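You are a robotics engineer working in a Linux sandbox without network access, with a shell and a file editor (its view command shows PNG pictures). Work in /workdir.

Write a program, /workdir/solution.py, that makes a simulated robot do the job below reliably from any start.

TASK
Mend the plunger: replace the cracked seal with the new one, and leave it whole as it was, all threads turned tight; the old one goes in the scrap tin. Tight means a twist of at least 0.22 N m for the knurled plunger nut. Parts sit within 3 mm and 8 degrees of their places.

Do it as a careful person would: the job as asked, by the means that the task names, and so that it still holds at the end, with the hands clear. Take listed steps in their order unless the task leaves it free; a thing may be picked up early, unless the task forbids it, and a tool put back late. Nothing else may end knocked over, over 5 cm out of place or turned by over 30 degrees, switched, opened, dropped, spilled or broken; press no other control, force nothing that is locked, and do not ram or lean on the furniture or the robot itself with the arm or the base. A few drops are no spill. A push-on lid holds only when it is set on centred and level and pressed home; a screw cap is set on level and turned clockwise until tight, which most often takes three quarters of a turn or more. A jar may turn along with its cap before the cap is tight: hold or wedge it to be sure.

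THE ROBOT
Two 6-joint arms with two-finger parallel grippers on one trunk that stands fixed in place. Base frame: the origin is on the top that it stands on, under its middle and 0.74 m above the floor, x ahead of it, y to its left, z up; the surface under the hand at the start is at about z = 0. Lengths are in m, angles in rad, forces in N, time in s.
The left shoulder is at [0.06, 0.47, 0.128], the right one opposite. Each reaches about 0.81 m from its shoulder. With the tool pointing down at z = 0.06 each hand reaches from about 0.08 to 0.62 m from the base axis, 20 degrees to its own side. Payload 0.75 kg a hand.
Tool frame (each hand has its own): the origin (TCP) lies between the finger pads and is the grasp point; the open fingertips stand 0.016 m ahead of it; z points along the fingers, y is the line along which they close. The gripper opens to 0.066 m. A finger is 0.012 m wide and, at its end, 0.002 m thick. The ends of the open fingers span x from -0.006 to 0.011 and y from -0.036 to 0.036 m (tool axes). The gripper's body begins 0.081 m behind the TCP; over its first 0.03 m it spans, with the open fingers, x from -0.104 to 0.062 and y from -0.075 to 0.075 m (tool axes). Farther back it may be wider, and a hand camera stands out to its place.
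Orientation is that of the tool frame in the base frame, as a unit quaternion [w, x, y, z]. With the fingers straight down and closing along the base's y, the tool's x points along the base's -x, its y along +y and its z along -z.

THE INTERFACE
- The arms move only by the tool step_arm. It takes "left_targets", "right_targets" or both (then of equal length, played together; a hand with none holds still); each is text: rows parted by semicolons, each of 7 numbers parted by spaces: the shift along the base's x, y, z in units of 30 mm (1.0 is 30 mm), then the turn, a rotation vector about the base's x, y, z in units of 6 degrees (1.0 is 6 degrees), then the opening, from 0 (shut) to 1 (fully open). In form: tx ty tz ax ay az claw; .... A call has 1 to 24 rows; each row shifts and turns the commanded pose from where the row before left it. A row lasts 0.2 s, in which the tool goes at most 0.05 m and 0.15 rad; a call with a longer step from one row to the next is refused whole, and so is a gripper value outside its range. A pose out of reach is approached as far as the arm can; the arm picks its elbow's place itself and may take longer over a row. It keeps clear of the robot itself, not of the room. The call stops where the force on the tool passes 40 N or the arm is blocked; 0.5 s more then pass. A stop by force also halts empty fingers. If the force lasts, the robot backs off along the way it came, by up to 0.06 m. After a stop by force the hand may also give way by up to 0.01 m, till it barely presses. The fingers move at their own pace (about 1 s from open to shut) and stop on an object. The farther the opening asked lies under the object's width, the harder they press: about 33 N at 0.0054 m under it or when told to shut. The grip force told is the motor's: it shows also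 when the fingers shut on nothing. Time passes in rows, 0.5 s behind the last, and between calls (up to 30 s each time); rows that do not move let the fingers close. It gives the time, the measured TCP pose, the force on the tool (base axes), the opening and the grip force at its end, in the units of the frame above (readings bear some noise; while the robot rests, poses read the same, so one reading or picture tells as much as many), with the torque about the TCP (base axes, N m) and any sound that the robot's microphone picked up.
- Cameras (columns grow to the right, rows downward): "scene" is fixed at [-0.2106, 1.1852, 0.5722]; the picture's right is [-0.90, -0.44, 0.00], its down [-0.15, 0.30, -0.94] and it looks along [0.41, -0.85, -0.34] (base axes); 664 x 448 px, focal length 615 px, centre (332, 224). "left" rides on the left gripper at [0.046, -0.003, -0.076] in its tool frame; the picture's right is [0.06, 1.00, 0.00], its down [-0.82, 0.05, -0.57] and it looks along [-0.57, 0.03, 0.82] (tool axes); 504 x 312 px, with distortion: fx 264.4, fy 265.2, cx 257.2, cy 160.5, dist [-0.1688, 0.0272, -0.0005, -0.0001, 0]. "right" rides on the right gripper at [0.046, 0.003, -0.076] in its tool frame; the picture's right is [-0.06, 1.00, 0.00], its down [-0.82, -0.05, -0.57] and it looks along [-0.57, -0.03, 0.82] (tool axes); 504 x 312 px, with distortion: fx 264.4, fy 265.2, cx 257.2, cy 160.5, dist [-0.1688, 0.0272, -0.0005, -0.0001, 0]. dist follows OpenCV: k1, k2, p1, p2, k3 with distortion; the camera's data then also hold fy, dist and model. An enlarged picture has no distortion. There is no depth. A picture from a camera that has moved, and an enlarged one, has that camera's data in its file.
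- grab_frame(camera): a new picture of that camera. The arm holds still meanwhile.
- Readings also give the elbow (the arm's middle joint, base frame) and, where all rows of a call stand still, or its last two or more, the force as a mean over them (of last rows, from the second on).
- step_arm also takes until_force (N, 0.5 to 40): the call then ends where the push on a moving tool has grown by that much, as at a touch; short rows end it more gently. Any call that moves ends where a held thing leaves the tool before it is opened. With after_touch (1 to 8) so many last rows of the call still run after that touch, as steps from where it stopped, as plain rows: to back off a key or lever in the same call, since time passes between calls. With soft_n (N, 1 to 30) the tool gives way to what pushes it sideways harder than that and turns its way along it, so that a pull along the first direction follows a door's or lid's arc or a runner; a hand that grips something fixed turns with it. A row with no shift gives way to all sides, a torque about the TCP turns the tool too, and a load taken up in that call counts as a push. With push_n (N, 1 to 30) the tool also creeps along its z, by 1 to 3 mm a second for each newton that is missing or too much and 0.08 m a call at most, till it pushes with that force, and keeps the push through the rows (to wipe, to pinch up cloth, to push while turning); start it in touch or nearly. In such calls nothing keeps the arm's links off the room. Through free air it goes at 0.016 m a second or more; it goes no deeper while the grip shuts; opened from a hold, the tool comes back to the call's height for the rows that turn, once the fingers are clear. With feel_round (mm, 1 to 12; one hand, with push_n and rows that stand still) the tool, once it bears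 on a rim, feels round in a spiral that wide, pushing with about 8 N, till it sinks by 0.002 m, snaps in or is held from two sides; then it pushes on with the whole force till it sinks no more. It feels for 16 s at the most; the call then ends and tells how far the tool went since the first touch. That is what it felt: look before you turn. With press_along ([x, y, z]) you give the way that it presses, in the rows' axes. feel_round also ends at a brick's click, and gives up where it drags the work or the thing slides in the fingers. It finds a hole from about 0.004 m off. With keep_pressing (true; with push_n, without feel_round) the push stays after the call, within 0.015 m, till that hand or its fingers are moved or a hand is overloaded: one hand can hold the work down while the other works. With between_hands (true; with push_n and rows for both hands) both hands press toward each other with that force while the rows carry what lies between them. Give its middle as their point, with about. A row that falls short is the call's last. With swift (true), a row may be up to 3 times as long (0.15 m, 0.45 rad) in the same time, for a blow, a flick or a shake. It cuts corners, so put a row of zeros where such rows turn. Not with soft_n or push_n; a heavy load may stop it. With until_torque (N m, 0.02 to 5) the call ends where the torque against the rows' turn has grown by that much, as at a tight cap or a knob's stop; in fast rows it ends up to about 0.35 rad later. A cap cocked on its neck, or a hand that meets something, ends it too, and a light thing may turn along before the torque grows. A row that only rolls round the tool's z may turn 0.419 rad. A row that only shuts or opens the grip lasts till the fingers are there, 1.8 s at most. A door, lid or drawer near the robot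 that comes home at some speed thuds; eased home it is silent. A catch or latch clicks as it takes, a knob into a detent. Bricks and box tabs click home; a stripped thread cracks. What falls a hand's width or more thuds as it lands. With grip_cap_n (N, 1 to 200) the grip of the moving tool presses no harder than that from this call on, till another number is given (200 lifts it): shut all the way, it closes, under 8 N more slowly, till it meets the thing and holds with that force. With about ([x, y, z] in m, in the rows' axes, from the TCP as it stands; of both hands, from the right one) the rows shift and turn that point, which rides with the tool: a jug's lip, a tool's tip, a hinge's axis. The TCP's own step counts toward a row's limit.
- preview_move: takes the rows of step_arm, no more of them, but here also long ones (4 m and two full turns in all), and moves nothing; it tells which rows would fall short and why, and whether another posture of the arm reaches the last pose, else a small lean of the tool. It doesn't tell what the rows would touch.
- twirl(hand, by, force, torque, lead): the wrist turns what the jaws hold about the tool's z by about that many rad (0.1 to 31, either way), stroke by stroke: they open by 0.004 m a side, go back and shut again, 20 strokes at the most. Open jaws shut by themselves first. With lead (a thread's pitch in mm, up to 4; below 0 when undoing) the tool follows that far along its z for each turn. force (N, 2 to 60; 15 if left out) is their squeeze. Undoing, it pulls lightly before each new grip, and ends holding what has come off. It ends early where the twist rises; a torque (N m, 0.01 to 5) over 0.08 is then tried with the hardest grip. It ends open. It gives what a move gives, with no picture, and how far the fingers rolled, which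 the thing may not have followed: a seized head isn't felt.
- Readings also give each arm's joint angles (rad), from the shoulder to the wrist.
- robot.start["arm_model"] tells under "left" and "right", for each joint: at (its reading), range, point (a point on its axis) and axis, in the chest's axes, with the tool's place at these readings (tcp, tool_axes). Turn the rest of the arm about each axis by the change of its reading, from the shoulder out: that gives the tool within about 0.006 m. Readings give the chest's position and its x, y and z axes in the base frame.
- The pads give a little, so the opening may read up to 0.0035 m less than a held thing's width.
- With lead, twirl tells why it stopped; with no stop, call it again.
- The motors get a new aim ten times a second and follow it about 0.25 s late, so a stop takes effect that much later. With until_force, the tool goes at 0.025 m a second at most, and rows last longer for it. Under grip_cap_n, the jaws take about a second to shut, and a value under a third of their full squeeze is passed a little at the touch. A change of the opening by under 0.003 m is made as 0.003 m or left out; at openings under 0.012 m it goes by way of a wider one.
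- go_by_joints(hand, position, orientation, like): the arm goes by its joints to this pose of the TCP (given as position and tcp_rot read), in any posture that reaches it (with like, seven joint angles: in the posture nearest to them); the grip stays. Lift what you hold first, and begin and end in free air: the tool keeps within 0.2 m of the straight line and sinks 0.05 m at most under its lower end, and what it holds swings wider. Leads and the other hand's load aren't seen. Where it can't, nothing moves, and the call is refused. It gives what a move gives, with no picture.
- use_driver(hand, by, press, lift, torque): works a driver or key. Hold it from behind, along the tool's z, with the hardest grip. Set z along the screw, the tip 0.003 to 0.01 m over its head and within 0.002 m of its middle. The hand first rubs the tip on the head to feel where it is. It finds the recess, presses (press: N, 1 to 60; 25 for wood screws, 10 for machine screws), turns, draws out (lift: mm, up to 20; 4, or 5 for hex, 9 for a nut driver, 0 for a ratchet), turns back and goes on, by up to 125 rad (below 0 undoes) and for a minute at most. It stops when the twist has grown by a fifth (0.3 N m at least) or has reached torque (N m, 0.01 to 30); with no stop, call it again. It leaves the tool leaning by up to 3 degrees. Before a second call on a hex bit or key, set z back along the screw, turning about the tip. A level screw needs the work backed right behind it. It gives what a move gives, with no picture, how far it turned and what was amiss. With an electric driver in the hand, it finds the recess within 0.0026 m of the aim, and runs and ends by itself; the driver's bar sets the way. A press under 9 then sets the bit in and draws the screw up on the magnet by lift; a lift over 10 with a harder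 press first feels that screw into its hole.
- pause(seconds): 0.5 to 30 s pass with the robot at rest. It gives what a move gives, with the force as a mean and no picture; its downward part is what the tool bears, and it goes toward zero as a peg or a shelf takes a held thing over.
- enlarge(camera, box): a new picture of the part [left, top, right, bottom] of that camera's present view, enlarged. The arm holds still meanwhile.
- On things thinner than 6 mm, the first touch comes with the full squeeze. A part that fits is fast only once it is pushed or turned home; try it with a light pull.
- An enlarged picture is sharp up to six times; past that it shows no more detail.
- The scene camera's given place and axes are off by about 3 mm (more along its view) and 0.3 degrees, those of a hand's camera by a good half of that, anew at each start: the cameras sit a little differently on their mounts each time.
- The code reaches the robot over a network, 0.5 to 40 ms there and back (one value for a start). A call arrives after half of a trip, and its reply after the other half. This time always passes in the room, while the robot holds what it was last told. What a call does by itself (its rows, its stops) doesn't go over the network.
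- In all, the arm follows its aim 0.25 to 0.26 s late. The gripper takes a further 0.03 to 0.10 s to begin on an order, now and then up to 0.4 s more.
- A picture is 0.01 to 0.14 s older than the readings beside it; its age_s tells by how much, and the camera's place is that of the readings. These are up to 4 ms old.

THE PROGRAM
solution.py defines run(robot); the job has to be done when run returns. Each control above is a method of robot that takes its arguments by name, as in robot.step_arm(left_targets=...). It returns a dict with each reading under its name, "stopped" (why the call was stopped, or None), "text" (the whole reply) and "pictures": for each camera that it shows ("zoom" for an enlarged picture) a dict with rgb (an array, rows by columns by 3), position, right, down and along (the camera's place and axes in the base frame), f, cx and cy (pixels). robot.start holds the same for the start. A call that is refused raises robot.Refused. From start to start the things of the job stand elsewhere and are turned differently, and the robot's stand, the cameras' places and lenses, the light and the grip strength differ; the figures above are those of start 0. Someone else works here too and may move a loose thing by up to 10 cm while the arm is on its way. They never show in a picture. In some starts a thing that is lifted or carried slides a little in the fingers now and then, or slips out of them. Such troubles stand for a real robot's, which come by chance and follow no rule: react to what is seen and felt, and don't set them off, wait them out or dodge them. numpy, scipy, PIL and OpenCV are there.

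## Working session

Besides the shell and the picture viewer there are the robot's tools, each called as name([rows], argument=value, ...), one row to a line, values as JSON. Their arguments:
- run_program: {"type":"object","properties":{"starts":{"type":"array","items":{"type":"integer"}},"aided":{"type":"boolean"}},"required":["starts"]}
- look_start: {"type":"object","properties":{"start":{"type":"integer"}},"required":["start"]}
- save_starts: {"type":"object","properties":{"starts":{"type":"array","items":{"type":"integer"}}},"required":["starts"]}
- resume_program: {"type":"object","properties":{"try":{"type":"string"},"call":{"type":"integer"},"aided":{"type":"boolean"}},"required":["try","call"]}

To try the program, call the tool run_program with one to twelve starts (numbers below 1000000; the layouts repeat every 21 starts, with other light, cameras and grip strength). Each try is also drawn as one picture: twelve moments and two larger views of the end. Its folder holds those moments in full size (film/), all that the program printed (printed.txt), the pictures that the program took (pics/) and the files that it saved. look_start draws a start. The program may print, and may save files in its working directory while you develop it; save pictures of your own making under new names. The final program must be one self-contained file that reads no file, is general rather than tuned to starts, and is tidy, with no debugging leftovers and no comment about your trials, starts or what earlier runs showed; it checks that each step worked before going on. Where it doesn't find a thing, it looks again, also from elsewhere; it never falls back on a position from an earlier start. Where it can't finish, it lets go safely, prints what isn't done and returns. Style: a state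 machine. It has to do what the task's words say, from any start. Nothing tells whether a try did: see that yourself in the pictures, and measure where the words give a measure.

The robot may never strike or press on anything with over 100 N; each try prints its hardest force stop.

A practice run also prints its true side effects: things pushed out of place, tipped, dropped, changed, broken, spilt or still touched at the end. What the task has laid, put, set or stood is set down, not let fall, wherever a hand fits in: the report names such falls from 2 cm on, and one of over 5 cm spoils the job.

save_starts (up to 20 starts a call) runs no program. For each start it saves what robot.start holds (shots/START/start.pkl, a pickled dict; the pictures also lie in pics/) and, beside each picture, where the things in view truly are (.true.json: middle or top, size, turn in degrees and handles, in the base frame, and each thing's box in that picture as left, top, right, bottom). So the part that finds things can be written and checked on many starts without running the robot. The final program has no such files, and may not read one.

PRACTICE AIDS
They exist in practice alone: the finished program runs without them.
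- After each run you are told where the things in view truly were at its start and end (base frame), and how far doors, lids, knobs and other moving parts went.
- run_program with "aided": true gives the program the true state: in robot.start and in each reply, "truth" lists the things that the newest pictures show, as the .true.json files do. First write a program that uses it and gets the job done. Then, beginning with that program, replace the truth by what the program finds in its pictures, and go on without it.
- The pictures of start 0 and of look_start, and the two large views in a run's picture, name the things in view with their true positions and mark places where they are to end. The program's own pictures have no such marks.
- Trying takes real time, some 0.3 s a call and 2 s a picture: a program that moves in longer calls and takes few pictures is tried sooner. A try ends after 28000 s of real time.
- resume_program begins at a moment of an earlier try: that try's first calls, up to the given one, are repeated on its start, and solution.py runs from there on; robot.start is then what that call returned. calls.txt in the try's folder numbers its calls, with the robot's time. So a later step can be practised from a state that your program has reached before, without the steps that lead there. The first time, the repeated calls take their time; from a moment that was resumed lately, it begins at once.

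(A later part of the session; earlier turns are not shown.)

```bash
cd /workdir; sed -n 400,800p dev/job.py
```

```text
            if fit.support > (0.75 if count < 4 else 0.65) and fit.count > 300:
                hand.learn(view, fit.pose)
                self.spot_tin(view)
                return
            if count % 2 == 0:
                poses.insert(0, self.outlook(hand, square[:3, 3]))
        raise Setback("the stand is not to be seen")

    def sight(self, view):
        """Fits the stand near where it was last seen, leaving out the part in work."""
        hand = self.hand
        pose = inv(view.eye) @ hand.stand
        settled = [part for part in self.stack if part is not self.part]
        screens = [(part.shape, pose @ frame(UP * part.height)) for part in self.stack
                   if part is self.part and part is not hand.load]
        tilt = 0.004 if hand.load else 0.01
        fit = best_fit(view, self.plunger(settled), [pose], [5 * MM, 5 * MM, 3 * MM, tilt, tilt, 0.04],
                       (0.1, 0.1), UP * 0.14, screens)
        if fit.support < 0.62 or fit.count < 70:
            return False
        hand.learn(view, fit.pose)
        return True

    def hover(self):
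        """Goes over the rod, makes sure of the stand's place from there and returns that picture."""
        hand = self.hand
        for _ in range(5):
            over = self.on_axis(ROD_TOP + 0.016)
            goal = hand.carrying(over) if hand.load else around(over[:3, 3] + UP * 9 * MM, self.at_rod(self.part))
            if np.linalg.norm((hand.place() - over)[:2, 3]) < 0.015 and hand.place()[2, 3] < goal[2, 3] - 0.01:
                hand.lift(goal[2, 3], pace=0.02)
                if abs(hand.q[5]) > 0.3:
                    hand.face_ahead()
            self.travel(goal)
            view = self.look()
            if not self.sight(view):
                self.find_stand()
            elif apart(self.on_axis(ROD_TOP + 0.016), over)[0] < 0.012:
                return view
        raise Setback("the stand does not show from above")

    def on_rod(self, view, part):
        """Whether the picture shows a part on top of the others on the rod; notes how high."""
        stand = inv(view.eye) @ self.hand.stand
        heights = [part.height] + list(np.arange(part.seat, ROD_TOP + 2 * MM, 2 * MM))
        spread = [0.7 * MM, 0.7 * MM, 2 * MM, 0.01, 0.01, 1e-5]
        fit = best_fit(view, part.shape, [stand @ frame(UP * height) for height in heights], spread, (0.004, 0.004),
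                       screens=[(self.plunger(self.stack[:-1]), stand)])
        if fit.support < 0.6 or fit.count < 30:
            return False
        part.pose = frame((view.eye @ fit.pose)[:3, 3])
        part.height = part.pose[2, 3]
        return True

    def loose(self):
        return [part for part in self.mended + [self.old] if part not in self.stack and part is not self.hand.load]

    def colour_fits(self, view, part, pose):
        middle = UP * part.shape.height() / 2
        points = apply(inv(view.eye) @ pose, middle + 0.7 * (part.shape.hull() - middle))
        pixels = view.pixels(points)
        red, blue = np.median(view.sample(view.hues, pixels), axis=0)
        if part.shape is not SEAL:
            return (blue < -0.4) == (part.colour == "brass")
        return (red - blue > 0.6) == (part.colour == "orange")

    def mask_others(self, view, part):
        back = inv(view.eye)
        for other in self.loose():
            if other is not part and not other.lost:
                view.cover(apply(back @ other.pose, other.shape.hull()), 0)
        for other in self.stack:
            view.cover(apply(back @ self.on_axis(other.height), other.shape.hull()), 0)

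    def candidates(self, view, part):
        """Spots at which a wide picture seems to show a part, the likeliest first."""
        self.mask_others(view, part)
        plan = Plan(view, 7 * MM, TOP + 0.03, 0.06)
        near = np.linalg.norm(plan.points[..., :2] - view.eye[:2, 3], axis=-1) < 0.4
        matches = []
        for point in plan.points[plan.seen & near]:
            found = find_shape(view, part.shape, point, 0.036)
            matches += [match for match in found[:3] if self.colour_fits(view, part, match[1])][:1]
        matches.sort(key=lambda match: -match[0])
        fits = [fit_shape(view, part.shape, part.shape.spot(pose), 0.01) for _, pose in matches[:6]]
        spots = []
        for fit in sorted((fit for fit in fits if fit and fit.merit > 0.45), key=lambda fit: -fit.evidence):
            spot = part.shape.spot(fit.place)
            spots += [spot] * all(np.linalg.norm(spot - other) > 0.025 for other in spots)
        return spots[:3]

    def identify(self, view, part, spot):
        """Whether an enlarged picture shows a lost part at a spot; notes how it lies."""
        self.mask_others(view, part)
        return self.accept(view, part, fit_shape(view, part.shape, spot, 0.02), 0.58)

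    def locate(self, view, part):
        """Whether a close picture shows a loose part as it was thought to lie, or clearly otherwise; notes how."""
        shape, turns = part.shape, [0] if part.flat() else [0, -0.15, 0.15, -0.3, 0.3]
        matches = find_shape(view, shape, part.spot(), 0.018, [turned(turn) @ part.pose[:3, :3] for turn in turns])
        expected = max((PartFit(view, shape, pose) for pose in [part.pose] + [pose for _, pose in matches]),
                       key=lambda fit: fit.evidence)
        other = fit_shape(view, shape, part.spot(), 0.04)
        if other and other.evidence > 1.1 * expected.evidence and self.accept(view, part, other, 0.58):
            return True
        return self.accept(view, part, expected, 0.45)

    def accept(self, view, part, fit, least):
        if not (fit and fit.merit > least and on_top(fit.place[:3, 3]) and self.colour_fits(view, part, fit.place)):
            return False
        reversed_ = part.shape.mirrored and fit.place[:3, 2] @ part.pose[:3, 2] < -0.2
        part.pose, part.lost = part.shape.inverted(fit.place) if reversed_ else fit.place, False
        return True

    def confirm(self, part, hand):
        """Looks at a loose part from just short of the grip on it, and returns that grip."""
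        hand, grip = self.plan_grip(part, hand)
        for _ in range(4):
            if grip is None:
                break
            self.use(hand)
            if abs(hand.gap - part.grasp()[1] - 16 * MM) > 4 * MM:
                hand.grip(part.grasp()[1] + 16 * MM)
            self.travel(grip @ BACK_OFF)
            if not self.locate(self.look(), part):
                break
            before, (hand, grip) = grip, self.plan_grip(part, hand)
            if grip is not None and hand is self.hand and np.all(np.less(apart(grip, before), (0.012, 0.15))):
                return grip
        part.lose(part.spot())
        return None

    def sight_tin(self, view, pose):
        """Fits the tin's rim near a pose; it counts only where that fixes the tin's place both ways."""
        fit = best_fit(view, TIN, [inv(view.eye) @ pose], [0.02, 0.02, 0.006, 0.02, 0.02, 0.15], (0.15, 0.15))
        if fit.support < 0.8 or fit.count < 30 or fit.doubt[:2].max() > 3 * MM:
            return False
        seen = view.eye @ fit.pose
        self.tin = frame(seen[:3, 3], turned(np.arctan2(seen[1, 0], seen[0, 0])))
        return True

    def spot_tin(self, view):
        score, square = find_square(view, "red", 0.065, 0.02)
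        return score > 0.25 and self.sight_tin(view, square)

    def find_tin(self):
        near = np.array([0.35, -0.1, 0]) if self.tin is None else self.tin[:3, 3]
        for _, pose in self.viewpoints(near, [self.hand]):
            self.travel(pose)
            if self.spot_tin(self.look(WIDE)):
                return
        raise Setback("the scrap tin is not to be seen")

    def in_tin(self, part):
        return self.tin is not None and np.abs(apply(inv(self.tin), part.spot())[:2]).max() < 0.05

    # ------------------------------------------------------------ room on the table

    def clutter(self, leaving_out=None, tall=False):
        """The things to keep clear of; with tall, also the robot's own posts and the far edge of its room."""
        clutter, stand = Clutter(), self.stand()
        if stand is not None:
            clutter.add(stand, 0.0155, 0, (0.07, 0.07))
            clutter.add(stand, 0.056, 0.024)
            clutter.add(stand, ROD_TOP, 0.009)
            for part in self.stack:
                clutter.add(stand, part.height + part.shape.height(), part.shape.radius())
        for part in self.loose():
            if part is not leaving_out and not part.lost:
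                top = apply(part.pose, part.shape.hull())[:, 2].max()
                clutter.add(frame(part.spot()), top, part.shape.radius() * (1 if part.flat() else 1.2))
        if self.tin is not None:
            for quarter in range(4):
                clutter.add(self.tin @ frame(rotation=turned(quarter * np.pi / 2)) @ frame([0.064, 0, 0]),
                            0.036, 0.003, (0, 0.064))
        if tall:
            for foot in (np.zeros(3), self.left.points[0], self.right.points[0]):
                clutter.add(frame(foot), 0.4, 0.06)
            clutter.add(frame([0.75, 0, 0]), 0.1, 0, (0.2, 1))
        return clutter

    def room(self, part):
        taken = [(other.spot(), other.shape.radius()) for other in self.loose() if other is not part and not other.lost]
        return self.table.room(taken + [(self.stand()[:3, 3], 0.085)])

    def room_at(self, spot, part):
        return self.room(part).flat[np.linalg.norm(self.table.points - spot, axis=-1).argmin()]

    def free_spots(self, part):
        """Bare places within reach, with their costs; within both hands' reach if the part is to change hands."""
        points = self.table.points
        shared = self.worker(part) is not self.hand or part is self.old
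        wish = np.array([0.2, -0.01, 0]) if shared else self.stand()[:3, 3] + [-0.16, 0.04, 0]
        cost = np.linalg.norm(points - wish, axis=-1) + 20 * np.maximum(0.05 - self.room(part), 0)
        cost += 20 * np.maximum(0.13 - points[..., 0], 0)
        for hand in (self.left, self.right) if shared else (self.hand,):
            cost += 20 * np.maximum(np.linalg.norm(points[..., :2] - hand.points[0, :2], axis=-1) - 0.53, 0)
        cost, points = cost[::3, ::3].ravel(), points[::3, ::3].reshape(-1, 3)
        order = cost.argsort()
        return [(cost[at], points[at]) for at in np.r_[order[:12], order[12:400:5]]]

    def cheapest(self, hand, part, options):
        """Of options (cost, the tool's poses, result): the least cost, with what the tool would touch, and its result."""
        clutter, points = self.clutter(part, tall=True), tool_points(min(part.grasp()[1] + 16 * MM, 0.066))
        costs = [cost + 100 * max(0, clutter.depths(poses, points, 3 * MM).max()) for cost, poses, _ in options]
        for at in np.argsort(costs):
            if all(hand.manages(pose) for pose in options[at][1]):
                return costs[at], options[at][2]
        return np.inf, None

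    def grips(self, hand, part):
        """Grips on a loose part: those cost least that lean little and let it be stood upright."""
        bearing, usual = hand.bearing(part.spot()), self.rod_lean(part) * (part is not self.old)
        along = np.arctan2(part.pose[1, 2], part.pose[0, 2])
        yaws = bearing + np.arange(-135, 136, 15) * DEG if part.flat() else along + np.array([0, np.pi])
        for yaw, lean in itertools.product(yaws, [usual, *LEANS]):
            grip = part.gripping(attitude(yaw, lean))
            pitch = tilt_of(part.pose[:3, :3], yaw) - lean
            cost = 0.3 * abs(lean - usual) + max(0, abs(part.askew(pitch + part.righting(pitch))) - 0.4)
            cost += 0.02 * abs(wrap(yaw - bearing)) + 0.03 * abs(wrap(yaw - hand.yaw()))
            cost += 0.3 * sum(apart(grip, tried)[1] < 0.4 for tried in part.tried)
            yield cost, [grip, grip @ BACK_OFF], grip

    def plan_grip(self, part, hand):
        """The hand that is to take a loose part, this one if it can do so well, and its grip (None if out of reach)."""
        cost, grip = self.cheapest(hand, part, list(self.grips(hand, part)))
        if cost > 0.8:
            other = self.other(hand)
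            other_cost, other_grip = self.cheapest(other, part, list(self.grips(other, part)))
            if other_cost + 0.8 < cost:
                return other, other_grip
        return hand, grip

    def plan_rest(self, spots):
        """The pose in which to let go of the load, at one of these spots (given with their costs).

        A part that is upside down is turned onto its side; one that would only fall back is set
        down as it is, where there is room to take it with the fingers leaning the other way.
        """
        hand, part = self.hand, self.hand.load
        pitch = hand.pitch()
        righted, flat = wrap(pitch + part.righting(pitch)), pitch - wrap(2 * pitch) / 2
        hopeless = abs(part.askew(righted)) > 110 * DEG
        options = []
        for (cost, spot), turn in itertools.product(spots, np.array([0, -30, 30, -60, 60, -90, 90]) * DEG):
            yaw = hand.bearing(spot) + turn
            next_grips = [around(spot + UP * 0.012, attitude(yaw, lean)) for lean in LEANS[[0, -1]]] * int(hopeless)
            for tilt, more, penalty in ((flat if hopeless else righted, next_grips, 0), (pitch, [], 1.5)):
                rest = part.shape.resting(spot, turned(yaw, tilt))
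                options.append((cost + 0.02 * abs(turn) + penalty, [hand.carrying(rest)] + more, rest))
        rest = self.cheapest(hand, part, options)[1]
        if rest is None:
            raise Setback(f"there is no place within reach for the {part.name}")
        return rest

    # ------------------------------------------------------------ handling

    def reach_for(self, pose, across=1.2 * MM, height=1.2 * MM):
        goal = self.hand.reading(pose)
        if np.linalg.norm(self.hand.miss(goal)[:3]) > 6 * MM:
            self.hand.move(goal, pace=0.015)
        self.hand.settle(goal, across, height)

    def set_down(self, rest):
        """Lowers the load onto the ground and lets go; it settles on the nearest of its faces."""
        hand, part = self.hand, self.hand.load
        pose, yaw = hand.carrying(rest), np.arctan2(-rest[0, 1], rest[1, 1])
        if np.any(np.greater(apart(pose, hand.place()), (0.1, 0.1))):
            self.travel(frame(UP * 0.035) @ pose)
        hand.go(frame(UP * -4 * MM) @ pose, pace=0.012, free=False)
        hand.release()
        tilt = tilt_of(rest[:3, :3], yaw)
        settled = min((0, part.shape.lying, np.pi), key=lambda face: abs(face - abs(tilt)))
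        part.pose = part.shape.resting(part.shape.spot(rest), turned(yaw, np.copysign(settled, tilt)))
        part.tried = []

    def line_up(self):
        """Brings the load's hole just over the rod's end and checks that in a picture, while it sits well."""
        hand = self.hand
        for _ in range(4):
            if not self.sits_well():
                break
            self.reach_for(hand.carrying(self.on_axis(ROD_TOP + 5 * MM)), 0.5 * MM)
            if not self.sight(self.look()):
                raise Setback("the stand does not show past the load")
            if np.linalg.norm((self.foot() - hand.stand[:3, 3])[:2]) < 0.9 * MM:
                break
        return self.sits_well()

    def slip_over(self):
        hand = self.hand
        for depth in (7 * MM, 11 * MM):
            hand.go(hand.carrying(self.on_axis(ROD_TOP - depth)), pace=0.004, free=False)
            if self.foot()[2] < ROD_TOP - 4 * MM:
                return True
        return False

    def start_nut(self):
        """Sets the nut on the rod's end and gives it the first turn without letting go.

        A push then tells whether the thread has taken it: upside down, it just slides on.
        """
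        hand = self.hand

        def at(height):
            return hand.carrying(self.on_axis(height, yaw=hand.yaw()))

        hand.roll(SWING)
        self.sight(self.look())
        self.reach_for(at(ROD_TOP + 3 * MM), 0.5 * MM)
        hand.go(at(NUT_FREE - 3 * MM), pace=0.004, free=False)
        self.stack.append(self.nut)
        stopped = hand.roll(-SWING, 0.3, until_torque=0.15)["stopped"]
        hand.go(at(NUT_FREE - 9 * MM), pace=0.004, free=False)
        seen = self.sight(self.look())
        off = self.foot() - self.on_axis(NUT_FREE)[:3, 3]
        slid = seen and off[2] < -5.5 * MM
        taken = seen and not slid and not stopped and np.linalg.norm(off[:2]) < 1.8 * MM and off[2] < 0.6 * MM
        if not taken:
            hand.go(at(NUT_FREE - 3 * MM), pace=0.004, free=False)
            hand.roll(SWING)
        self.stack.pop()
        if slid:
            hand.hold = NUT.inverted(hand.hold)
            raise Setback("the nut is upside down")
        return taken

    def take_nut(self, angle):
        """With open jaws, turns the wrist to this angle; then grips the nut on the wrist's axis."""
        hand, nut = self.hand, self.nut
        hand.grip(nut.neck[1] + 16 * MM)
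        hand.roll(angle)
        view = self.look()
        if not (self.sight(view) and self.on_rod(view, nut)):
            raise Setback("the nut does not show on the rod")
        self.reach_for(around(nut.pose[:3, 3], attitude(hand.yaw()), np.array([0.5, 0, 13.5]) * MM), 0.9 * MM)
        hand.take(nut)

    def nut_comes_off(self):
        """Lifts the nut a little and sees whether the stand has stayed behind."""
        hand = self.hand
        height, rise = hand.place()[2, 3], hand.rise
        hand.lift(height + 0.012, pace=0.006, free=False)
        if self.sight(self.look()) and self.foot()[2] > self.nut.height + 4 * MM:
            hand.lift(ROD_TOP + 0.032, pace=0.01)
            return True
        hand.rise = rise
        hand.lift(height, pace=0.006, free=False)
        return False

    def pull_tight(self):
        """Turns on till the twist reads tight, or has long been near that with the fingers sliding."""
        hand, twist, strain = self.hand, 0.0, 0.0
        while hand.aim[5] > 0.01 - SWING and twist < TIGHT and strain < 0.8:
            twist = hand.roll(hand.aim[5] - (0.04 if twist > BEARS else 0.18))[hand.name + "_wrist_torque"][2]
            strain += max(0, twist - STRAINS)
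        hand.roll(hand.q[5])
        return twist >= TIGHT or strain >= 0.8


def run(robot):
    job = Job(robot)
    job.run(job.survey)
```

```bash
cd /workdir; cat dev/h.py dev/exp9.py dev/ed.py; cat /tmp/p.sh; cat /tmp/show.py; ls runs | tail -5
```

```text
# ================================================================ DEV HARNESS
import pickle, os, time, sys
STATES='survey choose search undo_nut lift_off put_aside fetch thread_on tighten put_in_tin recover finish give_up'.split()
np.set_printoptions(precision=1, suppress=True, linewidth=200)
LOG=[]; OUT=[]; DEV=dict(calls=0,truth=[],t=0,state='',pic=None,cap=1150,job=None); CALLS=[]
class Cap(BaseException): pass
def say(*a):
    OUT.append(f"[{DEV['calls']} {DEV['t']:.0f}s] "+' '.join(str(x) for x in a))
class Spy:
    def __init__(s,robot): s.r=robot; s.start=robot.start; s.Refused=robot.Refused
    def __getattr__(s,n):
        def call(**k):
            if DEV['t']>DEV['cap']: raise Cap()
            DEV['calls']+=1
            r=getattr(s.r,n)(**k)
            if r.get('pictures'): DEV['pic']=list(r['pictures'].values())[0]; DEV['truth']=r.get('truth') or []
            DEV['t']=r.get('time_s',DEV['t'])
            ex=[l for l in r['text'].split('\n') if 'ound' in l or 'stopped' in l]
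            if ex and n!='enlarge' and n!='grab_frame': say('  !!',ex)
            j=DEV['job']
            if j and n=='step_arm':
                h=j.hand.name; CALLS.append(f"[{DEV['calls']} {DEV['t']:.0f}s] {sys._getframe(2).f_code.co_name} {h[0]} rows {k[h+'_targets'].count(';')+1 if h+'_targets' in k else 0} {np.array(r[h+'_position'])*1000} q{np.round(r[h+'_joint angles'],2).tolist()} F{np.array(r[h+'_contact_force'])} gap {r[h+'_finger_gap']*1000:.1f} trim{j.hand.trim*1000}")
            return r
        return call
def tr(*names):
    return ' '.join(f"{t['name'][-6:]}{[round(c*1000) for c in t['centre']]}"+(f"t{t['tilt']}/{t.get('yaw')}" if t['tilt'] else '') for t in DEV['truth'] if 'centre' in t and any(n in t['name'] for n in names) and 'size' in t)
def hook(cls,name,after):
    f=getattr(cls,name)
    def g(self,*a,**k):
        r=f(self,*a,**k); after(self,r,*a,**k); return r
    g.__name__=name; setattr(cls,name,g)
_look=Hand.look
def look_(self,close=CLOSE):
    n=len(LOG); LOG.append(dict(tag=f"{DEV['state']} {DEV['calls']+1}",fits=[]))
    try: return _look(self,close)
    finally:
        p=dict(DEV['pic']); p['jpg']=cv2.imencode('.png',np.asarray(p.pop('rgb')))[1]
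        LOG[n].update(pic=p,pose=self.pose,place=self.place(),gap=self.gap,mount=self.mount,truth=DEV['truth'],hand=self.name,hold=self.hold,load=self.load and self.load.name,stand=self.stand,q=self.q)
Hand.look=look_
_best=best_fit
def best_fit(view,shape,poses,*a,**k):
    f=_best(view,shape,poses,*a,**k); DEV['fit']=f
    if LOG and hasattr(f,'marks'): LOG[-1]['fits'].append(dict(px=f.marks[0].astype(np.float32),found=f.found,pose=f.pose,start=poses[0],support=f.support,who=sys._getframe(1).f_code.co_name))
    return f
def note_fit(f,who):
    DEV['fit']=f
    if LOG and f is not None and hasattr(f,'marks'): LOG[-1]['fits'].append(dict(px=f.marks[0].astype(np.float32),found=f.found,pose=f.pose,start=f.prior,support=getattr(f,'merit',f.support),who=who))
_fs=fit_shape
def fit_shape(*a):
    f=_fs(*a)
    if sys._getframe(2).f_code.co_name=='candidates' or sys._getframe(1).f_code.co_name=='candidates': note_fit(f,'')
    return f
_acc=Job.accept
def acc_(j,v,p,f,least):
    r=_acc(j,v,p,f,least); note_fit(f,f'acc{least}'); DEV['m']=f.merit if f else 0; return r
Job.accept=acc_
def fs(): return f"s{DEV['fit'].support:.2f}/{DEV['fit'].count}" if DEV.get('fit') else 's-'
def ax(j): return j.stand()[:3,3]
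def tl(T): return f"t{np.degrees(np.arccos(np.clip(T[2,2],-1,1))):.0f}/{np.degrees(np.arctan2(T[1,2],T[0,2])):.0f}"
def tool(T): return f"{T[:3,3]*1000} yaw {np.degrees(np.arctan2(-T[0,1],T[1,1])):.0f} lean {np.degrees(tilt_of(T[:3,:3]@FLIP,np.arctan2(-T[0,1],T[1,1]))):.0f}"
hook(Hand,'inspect',lambda h,r,v: say('   hold',h.hold_seen,h.hold[:3,3]*1000,f'p{h.pitch()/DEG:.1f}',fs(),'gap',h.gap))
hook(Job,'sight',lambda j,r,v: say('   sight',r,fs(),j.hand.stand[:2,3]*1000,'rise',round(j.hand.rise*1000,1),j.hand.offsets[3:]/DEG,*(['foot',(j.foot()-ax(j))*1000] if j.hand.load else []),tr('stand',j.part.name.split()[-1] if j.hand.load else 'zzz')))
hook(Job,'on_rod',lambda j,r,v,p: say('   on_rod',p.name,r,(p.pose[:3,3]-ax(j))*1000,fs()))
def loc_(j,r,v,p):
    LOG[-1].update(part=p.name,result=r,part_pose=p.pose); say('   locate',p.name,r,p.spot()*1000,tl(p.pose),f"m{DEV['m']:.2f}",tr(p.name.split()[-1]))
hook(Job,'locate',loc_)
_loc=Job.locate
def loc2(j,v,p): LOG[-1].update(prior=p.pose); return _loc(j,v,p)
Job.locate=loc2
def cand_(j,r,v,p):
    LOG[-1].update(part=p.name,cands=r,others=[(o.name,o.pose) for o in j.loose() if o is not p and not o.lost],stack=[(o.name,o.height) for o in j.stack]); say('   candidates',p.name,[f"{T*1000}" for T in r],tr(p.name.split()[-1]))
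hook(Job,'candidates',cand_)
def id_(j,r,v,p,s):
    LOG[-1].update(part=p.name,result=r,part_pose=p.pose,spot=s); say('   identify',p.name,r,s*1000,*([p.spot()*1000,tl(p.pose)] if r else []),f"m{DEV['m']:.2f}")
hook(Job,'identify',id_)
hook(Job,'plan_grip',lambda j,r,p,h: r[1] is not None and abs(r[1][2,2])>0.999 and r[0] is h or say('   plan_grip',r[0].name,None if r[1] is None else tool(r[1])))
hook(Job,'find_stand',lambda j,r: say('   find_stand',j.hand.name,j.hand.stand[:2,3]*1000,fs(),j.hand.offsets[3:]/DEG,round(j.hand.rise*1000,1),tr('stand')))
hook(Job,'find_tin',lambda j,r: say('   find_tin',j.tin[:2,3]*1000,tr('tin')))
hook(Job,'sight_tin',lambda j,r,*a: say('   sight_tin',r,fs(),DEV['fit'].doubt[:2]*1000,None if j.tin is None else j.tin[:2,3]*1000,tr('tin')))
_sd=Job.set_down
def sd_(j,rest):
    p=j.hand.load; say('   rest',p.shape.spot(rest)*1000,tl(rest),'tool',tool(j.hand.carrying(rest)),'room',round(j.room_at(p.shape.spot(rest),p)*1000)); _sd(j,rest)
Job.set_down=sd_
hook(Job,'slip_over',lambda j,r: say('   slip_over',r,(j.foot()-ax(j))*1000,j.hand.lead()*1000))
hook(Job,'start_nut',lambda j,r: say('   start_nut',r,(j.foot()-ax(j))*1000))
hook(Job,'pull_tight',lambda j,r: say('   pull_tight',r))
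hook(Hand,'take',lambda h,r,p: say('   take',p.name,h.hold[:3,3]*1000,f'p{h.pitch()/DEG:.0f}',h.gap,h.reply[h.name+'_finger_force']))
_rel=Hand.release
def rel_(h):
    say('   release',h.load.name,h.load.shape.spot(h.place()@h.hold)*1000,tl(h.place()@h.hold),'lead',h.lead()*1000); _rel(h)
Hand.release=rel_
hook(Arm,'roll',lambda h,r,*a,**k: h.gap<.04 and say('   roll',round(h.q[5],2),'T',r[h.name+'_wrist_torque'][2],h.place()[:3,3]*1000))
_settle=Arm.settle
def settle_(h,goal,*a,**k):
    m=h.miss(goal)[:3]*1000; c=DEV['calls']; _settle(h,goal,*a,**k); say('   settle',m,'->',h.miss(goal)[:3]*1000,DEV['calls']-c)
Arm.settle=settle_
def freeze(o,memo):
    if isinstance(o,Spy): return ('@robot',)
    if isinstance(o,Shape): return ('@shape',[k for k,v in globals().items() if v is o][0])
    if isinstance(o,(Job,Hand,Part,Table)):
        if id(o) in memo: return ('@ref',id(o))
        memo[id(o)]=1; return ('@obj',id(o),type(o).__name__,{k:freeze(v,memo) for k,v in o.__dict__.items() if k!='reply'})
    if isinstance(o,list): return [freeze(v,memo) for v in o]
    return o
def thaw(o,memo,robot):
    if isinstance(o,list): return [thaw(v,memo,robot) for v in o]
    if isinstance(o,tuple) and o and isinstance(o[0],str):
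        if o[0]=='@robot': return robot
        if o[0]=='@shape': return globals()[o[1]]
        if o[0]=='@ref': return memo[o[1]]
        if o[0]=='@obj':
            x=memo[o[1]]=object.__new__(globals()[o[2]]); x.__dict__.update({k:thaw(v,memo,robot) for k,v in o[3].items()}); return x
    return o
CK={}
def state_wrap(name):
    f=getattr(Job,name)
    def g(self):
        DEV['state']=name
        if name!='choose':
            CK[DEV['calls']]=pickle.dumps((name,freeze(self,{}))); say(name.upper(),self.part and self.part.name)
        try: return f(self)
        except Exception as e: say('SETBACK',repr(e)); raise
    g.__name__=name; setattr(Job,name,g)
for _n in STATES: state_wrap(_n)
def run(robot):
    spy=Spy(robot); t0=time.process_time()
    try:
        if 'scene' in robot.start.get('pictures',{}) and robot.start.get('time_s',0)==0:
            job=Job(spy); state=job.survey; pickle.dump(robot.start,open('start.pkl','wb'))
        else:
            d,c=open('/workdir/dev/resume.txt').read().split(); DEV['calls']=int(c)
            spy.start=pickle.load(open(f'/workdir/runs/{d}/start.pkl','rb')); pickle.dump(spy.start,open('start.pkl','wb'))
            name,fz=pickle.loads(pickle.load(open(f'/workdir/runs/{d}/ck.pkl','rb'))[int(c)]); job=thaw(fz,{},spy); state=getattr(job,name)
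        DEV['job']=job
        if 'experiment' in globals(): experiment(job,state)
        else: job.run(state)
    except Cap: print('CAPPED'); say('CAPPED')
    finally:
        pickle.dump(LOG,open('log.pkl','wb')); pickle.dump(CK,open('ck.pkl','wb')); open('out.txt','w').write('\n'.join(OUT)+'\n'); open('moves.txt','w').write('\n'.join(CALLS)+'\n')
        print('cpu',round(time.process_time()-t0),'looks',len(LOG))

# saboteur: one part is turned upside down on the table, another is let fall
INVERT=set()
_askew,_ready=Part.askew,Part.ready
Part.askew=lambda p,t: wrap(t-np.pi) if p.name in INVERT else _askew(p,t)
Part.ready=lambda p: p.pose[2,2]<-0.97 if p.name in INVERT else _ready(p)
def drop(job,rng):
    hand,part=job.hand,job.hand.load; S=job.stand()[:3,3]
    for _ in range(200):
        kind=rng.choice(['table','plate','board'],p=[.5,.3,.2])
        a=rng.uniform(0,2*np.pi)
        spot={'table':np.array([rng.uniform(.16,.3),rng.uniform(0,.25),0]),'plate':S+0.055*np.array([np.cos(a),np.sin(a),0]),'board':np.array([rng.uniform(.28,.42),rng.uniform(.28,.4),0])}[kind]
        pose=frame(spot+UP*rng.uniform(.09,.15),attitude(hand.bearing(spot)+rng.choice([-1,1])*rng.uniform(.9,1.4),rng.uniform(45,85)*DEG))
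        if hand.manages(pose) and job.clutter(tall=True).depths([pose],hand.points_of_tool(),0.01)[0]<-0.012: break
    say('DROP',part.name,kind,tool(pose)); job.travel(pose); hand.grip(.066); hand.grip(0)
    raise Setback('dropped by the harness')
def experiment(job,state):
    rng=np.random.default_rng(int(abs(job.left.q).sum()*1e4)+SEED)
    names=['nut','follower','upper seal','spacer','cracked seal']
    inv_=rng.choice(names[:3]+['none'],p=INVP); rest=[n for n in names if n!=inv_]; rng.shuffle(rest)
    todo=dict(invert={inv_},drop=set(rest[:NDROP+(inv_=='none')])); say('PLAN',todo); print('plan',todo)
    _choose=Job.choose
    def choose(j):
        p=j.hand.load
        if p and p.name in todo['invert']: todo['invert'].clear(); INVERT.add(p.name); say('INVERT',p.name)
        if p and p.name in todo['drop']: todo['drop'].discard(p.name); drop(j,rng)
        for p in j.loose():
            if p.name in INVERT and not p.lost and p.ready():
                INVERT.clear(); say('INVERTED',p.name,tr(p.name.split()[-1])); p.lose(p.spot())
        return _choose(j)
    Job.choose=choose
    job.run(state)
SEED,NDROP,INVP=1,0,[.4,.3,.3,.0]
def sub(f,a,b,n=1):
    f='/workdir/dev/'+f; s=open(f).read(); assert s.count(a)>=1,(f,a); assert n!=1 or s.count(a)==1,(f,a,s.count(a)); open(f,'w').write(s.replace(a,b))
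def between(f,a,b,new):
    f='/workdir/dev/'+f; s=open(f).read(); i=s.index(a); j=s.index(b,i); open(f,'w').write(s[:i]+new+s[j:])
p () 
{ 
    awk -v a=$2 -v b=$3 '{c=substr($1,2)+0; if(c>=a&&c<=b) print}' runs/$1/out.txt | grep -v '!!' | cut -c1-${4:-165}
}
import pickle,sys,cv2,numpy as np
d=sys.argv[1]; L=pickle.load(open(f'/workdir/runs/{d}/log.pkl','rb'))
want=[int(a) for a in sys.argv[2:]]
tiles=[]
for e in L:
    c=int(e['tag'].split()[-1])
    if c not in want or 'pic' not in e: continue
    im=cv2.imdecode(e['pic']['jpg'],1)[...,::-1].copy()
    s=640/im.shape[1]; im=cv2.resize(im,None,fx=s,fy=s)
    cols=[(0,255,0),(255,255,0),(0,255,255),(255,0,255)]
    for i,f in enumerate(e['fits']):
        for p,ok in zip(f['px'],f['found']):
            cv2.circle(im,(int((p[0]+.5)*s),int((p[1]+.5)*s)),1,cols[i%4] if ok else (0,0,255),-1)
    cv2.putText(im,e['tag']+' '+' '.join(f"{f['who']}{f['support']:.2f}" for f in e['fits']),(4,14),0,0.45,(255,255,255),1)
    tiles.append(cv2.resize(im,(640,396)))
if len(tiles)%2 and len(tiles)>1: tiles.append(tiles[0]*0)
im=tiles[0] if len(tiles)==1 else np.vstack([np.hstack(tiles[i:i+2]) for i in range(0,len(tiles),2)])
cv2.imwrite('/tmp/show.png',im)
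015_start13
015_start20
015_start3
015_start31
015_start6
```

```bash
cd /workdir; grep -n "SETBACK" runs/015_*/out.txt | cut -c1-200; grep -h "release" runs/015_*/out.txt | cut -c1-150 | head -70
```

```text
runs/015_start13/out.txt:358:[438 745s] SETBACK Setback('the arm did not get where it was sent')
runs/015_start3/out.txt:105:[138 216s] SETBACK Setback('stopped in row 1 (left hand): the force on the tool passed its limit at 47 N (the readings are from after the stop); the commanded pose is now t
runs/015_start3/out.txt:214:[307 419s] SETBACK Setback('stopped in row 5 (left hand): the held thing left the tool; the commanded pose is now the measured one')
runs/015_start3/out.txt:257:[373 497s] SETBACK Setback('the nut is upside down')
runs/015_start3/out.txt:296:[430 585s] SETBACK Setback('the nut is upside down')
runs/015_start3/out.txt:338:[487 673s] SETBACK Setback('the nut is upside down')
runs/015_start31/out.txt:85:[99 152s] SETBACK Setback('stopped in row 1 (left hand): the force on the tool passed its limit at 49 N (the readings are from after the stop); the commanded pose is now th
[83 124s]    release nut [202.6 196.6   3.5] t0/130 lead [ -4.4  33.2  13.1   6.  -26.4  -8. ]
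[100 144s]    release follower [229.2 123.7   0.6] t0/160 lead [ -2.9  18.6  19.8   6.  -20.5  -9.8]
[117 167s]    release upper seal [156.  135.5   0.9] t0/-15 lead [ -3.1  19.1  20.   -0.3 -26.2  -2.2]
[132 191s]    release upper seal [145.1 219.9   1.4] t85/79 lead [ -2.   28.    8.5   6.3  -5.3 -14.5]
[148 219s]    release upper seal [180.8  62.6   2.1] t85/77 lead [ -1.2  26.5  17.9  21.4   2.1 -33.6]
[166 252s]    release upper seal [263.4  52.1   1.8] t86/146 lead [-4.7 25.6  7.4 -3.4 -7.4  4.1]
[186 285s]    release upper seal [194.2 -31.2   1.5] t84/76 lead [-0.2 29.7  6.6 -4.4 -1.1 -5.6]
[207 323s]    release upper seal [265.5 220.5   1.1] t85/100 lead [  2.2  22.2   7.5   1.   -7.9 -10. ]
[225 355s]    release upper seal [132.3  -7.6   1.3] t84/39 lead [ -0.9  23.7  10.5   0.2 -10.2  -6.4]
[243 388s]    release upper seal [216.7 -19.6   1.5] t84/78 lead [ -2.1  28.3  11.7  13.7  -8.3 -19.1]
[271 436s]    release upper seal [133.7 111.9   0.6] t85/72 lead [  5.2  20.8  11.9  12.5  -0.8 -21. ]
[289 467s]    release upper seal [157.6   2.6   2.3] t85/72 lead [  1.5  22.   17.3  12.4  -4.5 -15.2]
[307 502s]    release upper seal [168.7 147.7   1.7] t85/79 lead [ -0.6  24.4  10.2   8.6  -7.1 -12.8]
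[324 531s]    release upper seal [143.4  50.9   2.4] t86/71 lead [ -3.9  24.9  12.9   3.2  -2.8 -11.6]
[344 571s]    release upper seal [204.8  53.8   2.2] t85/79 lead [-2.2 33.2  1.2 -0.9  4.2 -2.9]
[363 603s]    release upper seal [144.8  86.6   2.3] t85/73 lead [  0.9  29.5  17.2  24.    6.4 -37. ]
[383 644s]    release upper seal [145.4 148.8   0.8] t85/75 lead [  1.4  27.8   8.1  11.5   1.2 -15.8]
[401 676s]    release upper seal [132.1 207.6   0.8] t86/76 lead [ -4.9  29.6   2.7 -14.9   0.6  -1.4]
[418 706s]    release upper seal [313.2  29.3   1.2] t86/180 lead [ 2.4 26.5  3.8  8.  -7.1 -3.5]
[436 736s]    release upper seal [276.8  62.6   1.7] t85/148 lead [ 1.4 26.5 12.7 -4.2  2.1 12.5]
[453 766s]    release upper seal [216.4  27.4   1.5] t85/80 lead [ -0.8  25.4  12.    4.4   1.2 -14.6]
[473 800s]    release upper seal [275.1  63.8   1.5] t85/148 lead [ -2.9  30.9   7.9 -13.6   4.6  16. ]
[490 829s]    release upper seal [181.4  66.    1.6] t86/77 lead [  3.   31.1   6.5  23.5   2.  -25.7]
[509 861s]    release upper seal [227.4 -20.2   1. ] t85/80 lead [ -6.2  32.3   5.4   1.1   8.6 -14.3]
[528 898s]    release upper seal [145.   -6.8   1.6] t85/70 lead [  0.8  30.5   9.5  18.    1.  -14. ]
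[546 930s]    release upper seal [228.4   5.4   2. ] t86/140 lead [ 0.3 28.2  4.5  7.5 -2.4  4.1]
[564 964s]    release upper seal [228.2  54.1   1.2] t84/82 lead [  0.   31.    6.2  18.9   1.6 -28.8]
[581 993s]    release upper seal [145.8  78.4   2.2] t84/72 lead [  5.8  34.    6.3  28.5   2.6 -24.9]
[598 1028s]    release upper seal [156.8 136.9   2. ] t85/76 lead [  9.6  24.   10.6  25.  -14.2 -17.7]
[621 1063s]    release upper seal [274.4  50.9   1.2] t85/147 lead [-8.2 24.3  8.7  0.2 -3.3  1.8]
[638 1094s]    release upper seal [216.3  51.1   1.6] t85/81 lead [ -5.3  25.5  14.5  13.2   0.3 -25.5]
[657 1126s]    release upper seal [301.5  42.4   1.7] t85/149 lead [ 4.  32.9 -1.7 15.3 10.9 -8.9]
[87 135s]    release nut [215.4  76.5   3.8] t0/44 lead [ -4.1  28.5  16.8   2.  -25.6 -11.6]
[100 152s]    release follower [238.6 137.1   0.1] t0/-108 lead [ -2.8  20.4  14.1   3.5 -20.5  -1.9]
[113 171s]    release upper seal [167.8 127.   -0.3] t0/-119 lead [ -2.7  22.7   8.5   3.1 -18.2  -2.6]
[127 193s]    release upper seal [156.7  41.8  -1.6] t84/73 lead [ -2.2  22.6   7.2  13.8   8.8 -14.6]
[145 228s]    release upper seal [133.   88.9  -0.9] t85/71 lead [ 1.5 16.8  7.8 -4.2 -3.9 -6. ]
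[166 266s]    release upper seal [169.4 136.2   0. ] t86/78 lead [-0.7 21.   7.7 -3.9  0.4 -1.4]
[184 296s]    release upper seal [180.6  17.5  -2.6] t84/75 lead [ -1.1  18.1   9.1   9.4   4.5 -11.4]
[205 336s]    release upper seal [264.3 -17.7  -3.8] t84/83 lead [ -2.2  22.7   8.   11.9  -1.  -18. ]
[224 368s]    release upper seal [216.5   6.   -3.2] t85/79 lead [ 3.4 19.5  5.6  4.9  3.8 -7.5]
[243 399s]    release upper seal [157.2  30.   -1.9] t85/73 lead [ -2.2  23.9   5.5   9.7   9.2 -16.4]
[262 436s]    release upper seal [252.6  17.8  -2.8] t85/83 lead [-0.3 20.4  4.4 -0.8  2.   3.8]
[280 466s]    release upper seal [130.9 185.8  -1.6] t85/74 lead [-0.2 16.2  4.5  7.8 -4.7 -1. ]
[297 494s]    release upper seal [145.7  76.5  -1.1] t86/73 lead [ 0.2 18.5  6.3 -3.6 -0.1 -6.1]
[318 535s]    release upper seal [180.  -17.8  -3.7] t84/74 lead [-1.2 18.6  2.9 -5.2  5.1  3. ]
[338 574s]    release upper seal [166.7 125.   -0.7] t85/77 lead [  0.9  22.8   8.5  19.8   2.7 -26.2]
[358 604s]    release upper seal [155.3  29.4  -1.9] t84/73 lead [-1.1 23.   3.6 -2.8  8.1 -0.6]
[379 642s]    release upper seal [132.5  77.   -1.2] t84/71 lead [ 1.3 22.   5.1  1.4  3.7 -5.8]
[400 679s]    release upper seal [156.2 125.2  -0.5] t85/75 lead [ -0.9  22.1   9.6  18.   -1.5 -16.8]
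[418 708s]    release upper seal [133.6 260.3   2.7] t83/79 lead [  -1.2   82.3   15.4   77.7    0.5 -120.9]
[435 738s]    release upper seal [128.6 323.1  46. ] t83/56 lead [ -17.5  279.1   53.   104.4 -204.7 -309. ]
[457 780s]    release upper seal [132.  172.8  -1. ] t86/74 lead [-4.9 20.2  6.1  2.2  2.3 -6.9]
[474 809s]    release upper seal [157.   77.1  -1. ] t85/74 lead [-0.2 23.   6.9  2.3  6.5 -0.9]
[493 847s]    release upper seal [168.7 136.9   0.1] t85/79 lead [ -2.6  25.8   0.3 -15.3   1.5   3.6]
[509 872s]    release upper seal [132.9 185.2   0.2] t85/75 lead [ 4.7 19.2  2.4 -6.1 -9.5  2.1]
[526 901s]    release upper seal [131.8 -30.   -3.6] t84/38 lead [ 0.1 21.5  0.6 -0.4 -2.8 -1.3]
[545 938s]    release upper seal [215.3   4.9  -2.7] t84/79 lead [ -2.4  18.9   8.    6.6  -0.4 -10.4]
[78 139s]    release nut [228.1 221.8   0.9] t0/26 lead [ -1.9  22.4  11.7  -1.6 -21.7   6. ]
[116 216s]    release nut [289.8 244.8  -1.8] t86/106 lead [ 0.2 14.5  9.2 -1.3 -4.5 -2.3]
[133 242s]    release nut [240.8 221.1  -1.9] t129/96 lead [ 0.8 18.6  6.6 -1.4  5.1  1.1]
[167 317s]    release nut [251.8 160.4  -1.7] t85/92 lead [-0.1 18.5  7.3  2.7  5.7 -6. ]
[184 344s]    release nut [290.8 244.6   5.1] t177/92 lead [-1.2 38.1  5.1  2.9 -6.6 -9. ]
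[207 382s]    release follower [229.  221.2   0.1] t1/108 lead [ 4.1 23.6  9.4 -7.9 -9.8  7.1]
[224 404s]    release upper seal [276.2 160.8   0.5] t1/161 lead [-3.2 24.7  8.2  2.  -9.7 -2. ]
[244 429s]    release spacer [241.2 293.1   1.2] t1/157 lead [ -2.   27.3  12.5   1.  -18.7  -4. ]
[260 453s]    release cracked seal [167.6 -31.4   0.8] t0/-52 lead [ -4.1  18.5  22.4   0.5 -25.1  -2. ]
[290 492s]    release new seal [409.  184.   56.6] t1/131 lead [-1.9 27.   5.2  1.2 -3.3 -5.3]
[314 517s]    release spacer [409.2 184.2  61.5] t1/149 lead [ 2.  29.   0.7 -2.   1.5 -5. ]
[347 548s]    release upper seal [409.9 183.3  86.2] t0/175 lead [ -1.7  18.2  14.7   3.  -12.8  -5. ]
```

```bash
cd /workdir; cat /tmp/ev.py; cat /tmp/mk.py; cat /tmp/vw.py; nproc; python3 -c "
import pickle
s=pickle.load(open('runs/015_start3/start.pkl','rb')); print(s['arm_model']['left']['range'])"
```

```text
import os; os.environ['OMP_NUM_THREADS']='1'; os.environ['OPENBLAS_NUM_THREADS']='1'
import sys,time; sys.path.insert(0,'/workdir/dev')
from dv import *
cv2.setNumThreads(1)
G=lib('geo','vis','find'); G2=lib('geo','vis','find'); globals().update(G)
SH={'knurled plunger nut':NUT,'seal':SEAL,'cracked seal':SEAL,'brass spacer':SPACER,'brass follower':FOLLOWER}
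D=pickle.load(open(sys.argv[1],'rb')); step=int(sys.argv[2])
def loose(e):
    return [t for t in e['truth'] if t['name'] in SH and t['centre'][2]<0.045]
def one(i):
    e=D[i]
    if 'cands' in e: return []
    v=rebuild(G,e); rng=np.random.default_rng(i); res=[]
    for t in loose(e):
        sh=SH[t['name']]; c=np.array(t['centre']); h=apply(inv(v.eye),sh.hull()+c-UP*sh.height()/2)
        vis=v.shows(v.pixels(h)).mean()
        if vis<0.8 or np.linalg.norm(h.mean(0))>0.25: continue
        t0=time.time(); f=fit_shape(v,sh,np.r_[c[:2]+rng.uniform(-.02,.02,2),0.007],0.04)
        if f is None: res.append(('pos',i,t['name'],t['tilt'],0,0,0,0,None)); continue
        P=v.eye@f.pose; tilt=np.degrees(np.arccos(P[2,2]))
        res.append(('pos',i,t['name'],t['tilt'],f.merit,tilt,np.linalg.norm(sh.spot(P)[:2]-c[:2])*1000,(sh.spot(P)[2]-t['foot_top_z'][0])*1000,f.pose,time.time()-t0))
    if 'prior' in e:
        sh={'nut':NUT,'spacer':SPACER,'follower':FOLLOWER}.get(e['part'],SEAL)
        s=sh.spot(e['prior'])
        if all(np.linalg.norm(np.array(t['centre'][:2])-s[:2])>0.075 for t in loose(e)):
            f=fit_shape(v,sh,np.r_[s[:2],0.007],0.04)
            if f: res.append(('neg',i,e['part'],0,f.merit,np.degrees(np.arccos((v.eye@f.pose)[2,2])),*(v.eye@f.pose)[:2,3]*1000,f.pose))
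    return res
if __name__=='__main__':
    from multiprocessing import Pool
    R=sum(Pool(2).map(one,range(0,len(D),step)),[]); pickle.dump(R,open('/tmp/ev.pkl','wb'))
    import collections; g=collections.defaultdict(list)
    for r in R:
        if r[0]=='neg' and r[4]>0.6: print('neg',r[1:3],np.round(r[4:8],2))
        if r[0]=='neg': g['neg',r[2],0].append(r[4]); continue
        dt=abs(r[5]-r[3]); 
        if SH[r[2]].mirrored: dt=min(dt,abs(180-r[5]-r[3]))
        ok=dt<12 and r[6]<18
        g['pos' if ok else 'WRONG',r[2],round(r[3]/10)*10].append(r[4])
        if not ok: print('wrong',r[1],D[r[1]]['run'],D[r[1]]['tag'],r[2:4],np.round(r[4:8],2))
    for k in sorted(g): print(k,len(g[k]),np.percentile(g[k],[0,10,50,90,100]))
    print('time',np.mean([r[9] for r in R if len(r)>9]))
# dataset of close/wide pictures with loose parts
import sys,glob; sys.path.insert(0,'/workdir/dev')
from dv import *
out=[]
for d in sorted(sum((glob.glob('/workdir/runs/'+a+'*') for a in sys.argv[2:]),[])):
    L=pickle.load(open(d+'/log.pkl','rb')); last=None
    for e in L:
        if 'pic' not in e or e['load']: continue
        who=[f['who'] for f in e['fits']]
        if not('prior' in e or 'cands' in e or 'confirm' in who): continue
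        e={k:v for k,v in e.items() if k!='fits'}; e['run']=d.split('/')[-1]; out.append(e)
print(len(out)); pickle.dump(out,open(sys.argv[1],'wb'))
import sys; sys.argv,args=[sys.argv[0],sys.argv[1],'1'],sys.argv[2:]
exec(open('/tmp/ev.py').read().split("if __name__")[0])
R=pickle.load(open('/tmp/ev.pkl','rb'))
sel=eval(args[0])
ims=[]
for r in sel:
    e=D[r[1]]; v=rebuild(G,e); sh=SH.get(r[2]) or {'nut':NUT,'spacer':SPACER,'follower':FOLLOWER}.get(r[2],SEAL)
    f=PartFit(v,sh,v.eye@r[8]); m=f.merit
    if hasattr(f,'agrees'): f.found=f.agrees
    im=draw(v,[f],2,0.8); u=(f.marks[0].mean(0)*2).astype(int); x=np.clip(u[0]-200,0,im.shape[1]-400); y=np.clip(u[1]-200,0,im.shape[0]-400)
    im=im[y:y+400,x:x+400].copy(); cv2.putText(im,f"{r[1]} {r[2][-8:]} {m:.2f} t{r[5]:.0f} z{sh.spot(v.eye@f.pose)[2]*1000:.0f}",(4,18),0,0.6,(255,0,255),2); ims.append(im)
mosaic(ims,4,'/tmp/show.png')
2
[[-3.05433, 3.05433], [-1.81514, 1.22173], [0.0, 0.0], [0.03491, 3.10669], [-3.05433, 3.05433], [-1.8326, 2.19911], [-3.05433, 3.05433]]
```

```bash
cd /workdir; . /tmp/p.sh; p 015_start3 126 140 200; awk '{c=substr($1,2)+0; if(c>=132&&c<=140) print}' runs/015_start3/moves.txt; echo; p 015_start31 92 101 200;  awk '{c=substr($1,2)+0; if(c>=94&&c<=101) print}' runs/015_start31/moves.txt
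```

```text
[127 202s]    locate nut True [255.3 113.8  -6.5] t90/88 m0.63 er nut[259, 116, 17]t90/-179.0
[127 202s]    plan_grip left [255.1 108.5  20. ] yaw -92 lean -16
[129 204s]    settle [-0.7  1.2 -3.4] -> [-0.7 -0.6  0.2] 1
[130 206s]    take nut [-6.5 -0.   7.3] p107 0.0322 28.0
[132 207s]    hold True [-8.9  0.1  5.3] p115.4 s0.87/84 gap 0.0322
[132 207s] PUT_ASIDE nut
[134 209s]    hold True [-9.5  0.   6.1] p116.6 s0.88/86 gap 0.0322
[134 209s]    rest [240. 174.   0.] t169/91 tool [239.8 183.1  14.9] yaw -89 lean 52 room 58
[136 214s]    release nut [242.1 170.8   4.4] t170/89 lead [-2.2 28.5  7.8 -1.3 -9.3 -5.5]
[138 216s] SETBACK Setback('stopped in row 1 (left hand): the force on the tool passed its limit at 47 N (the readings are from after the stop); the commanded pose is now the measured one')
[138 216s] RECOVER nut
[133 209s] follow l rows 5 [241.3 175.   94.6] q[1.0, 0.05, 0.0, 1.96, 0.04, 1.12, -0.55] F[  6.3 -13.5  -1.1] gap 32.2 trim[-3.   4.2  5.7  1.8 -1.  -4.1]
[135 213s] follow l rows 16 [238.8 184.6  52.2] q[0.65, -0.02, 0.0, 2.61, 1.76, 0.65, -2.42] F[ 1.  -2.2  5.1] gap 32.2 trim[ 1.3 -3.   8.  -0.7 -6.2  2.7]
[136 214s] follow l rows 4 [241.8 180.   20.2] q[0.65, 0.14, 0.0, 2.61, 1.97, 0.72, -2.69] F[-3.9  4.3 21.6] gap 32.3 trim[-3.5 10.8 -2.2 -7.   6.2 10.2]
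[137 215s] grip l rows 1 [238.6 179.7  20.4] q[0.65, 0.14, 0.0, 2.61, 1.96, 0.73, -2.7] F[-9.   7.6 22.5] gap 41.4 trim[-3.5 10.8 -2.2 -7.   6.2 10.2]
[138 216s] grip l rows 1 [236.4 179.3  21. ] q[0.65, 0.14, 0.0, 2.62, 1.96, 0.74, -2.7] F[-1.6  1.6  1.2] gap 44.4 trim[-3.5 10.8 -2.2 -7.   6.2 10.2]
[140 218s] grip l rows 1 [237.3 179.2  21.3] q[0.65, 0.14, 0.0, 2.62, 1.96, 0.74, -2.7] F[-0.3  0.7  0.9] gap 65.9 trim[-3.5 10.8 -2.2 -7.   6.2 10.2]

[92 139s]    take nut [-3.8 -0.   6.8] p106 0.0329 30.8
[94 140s]    hold True [-4.8  0.1  8.4] p105.1 s0.87/101 gap 0.0329
[94 140s] PUT_ASIDE nut
[96 145s]    hold True [-7.4  0.6  9.2] p112.7 s0.81/91 gap 0.0329
[96 145s]    rest [180. 150.   0.] t165/81 tool [181.  159.7  19.3] yaw -99 lean 52 room 50
[98 151s]    release nut [182.4 146.2   5.2] t166/75 lead [ -0.   32.9   6.1 -14.4  -4.5  12.9]
[99 152s] SETBACK Setback('stopped in row 1 (left hand): the force on the tool passed its limit at 49 N (the readings are from after the stop); the commanded pose is now the measured one')
[99 152s] RECOVER nut
[95 145s] follow l rows 16 [181.3 148.8  95.2] q[1.22, 0.07, 0.0, 1.94, -0.01, 1.18, 0.53] F[  6.7 -13.3  -1. ] gap 32.9 trim[-2.2  3.3 -0.2  2.  -2.4 -0.4]
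[97 150s] follow l rows 23 [181.1 160.6  59.9] q[0.78, -0.03, 0.0, 2.59, 1.63, 0.74, -2.38] F[-0.4 -3.4  5. ] gap 32.9 trim[-0.3 -3.6  5.3 -0.1 -2.6 -0.8]
[98 151s] follow l rows 4 [183.2 156.1  25.6] q[0.78, 0.14, 0.0, 2.61, 1.88, 0.79, -2.7] F[-1.4  6.7 23.1] gap 32.5 trim[ 1.4 14.5  1.8 11.  -0.2 -5.1]
[99 152s] grip l rows 1 [179.8 156.5  25.4] q[0.79, 0.14, 0.0, 2.62, 1.88, 0.8, -2.7] F[-1.  -1.1  2.8] gap 43.7 trim[ 1.4 14.5  1.8 11.  -0.2 -5.1]
[101 154s] grip l rows 1 [180.  156.5  25.6] q[0.78, 0.14, 0.0, 2.61, 1.87, 0.8, -2.7] F[1.2 3.  0.5] gap 65.8 trim[ 1.4 14.5  1.8 11.  -0.2 -5.1]
```

```bash
cd /workdir; cp solution.py /tmp/sol_prev.py; cat > solution.py <<'E'
import numpy as np, cv2
def run(robot):
    r=robot.grab_frame(camera='scene'); p=r['pictures']['scene']
    P=np.array(r['left_position'])-np.array(p['position'])
    u=p['cx']+p['f']*(P@p['right'])/(P@p['along']); v=p['cy']+p['f']*(P@p['down'])/(P@p['along'])
    z=robot.enlarge(camera='scene',box=[int(u-90),int(v-90),int(u+90),int(v+32)])
    w=robot.grab_frame(camera='left')
    print([ (t['name'],t['centre'],t['tilt']) for t in w.get('truth',[]) if 'nut' in t['name']], w['pictures']['left']['position'])
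    a=cv2.resize(np.asarray(z['pictures']['zoom']['rgb']),(900,610)); b=cv2.resize(np.asarray(w['pictures']['left']['rgb']),(900,557))
    cv2.imwrite('two.png',np.vstack([a,b])[...,::-1])
E
head -3 runs/015_start31/calls.txt; sed -n 96,100p runs/015_start31/calls.txt | cut -c1-150
```

```text
1 2.5 s go_by_joints
2 3.7 s go_by_joints
3 3.8 s grab_frame
96 144.6 s enlarge
97 149.9 s step_arm
98 151.2 s step_arm
99 151.9 s step_arm
100 153.4 s pause
```

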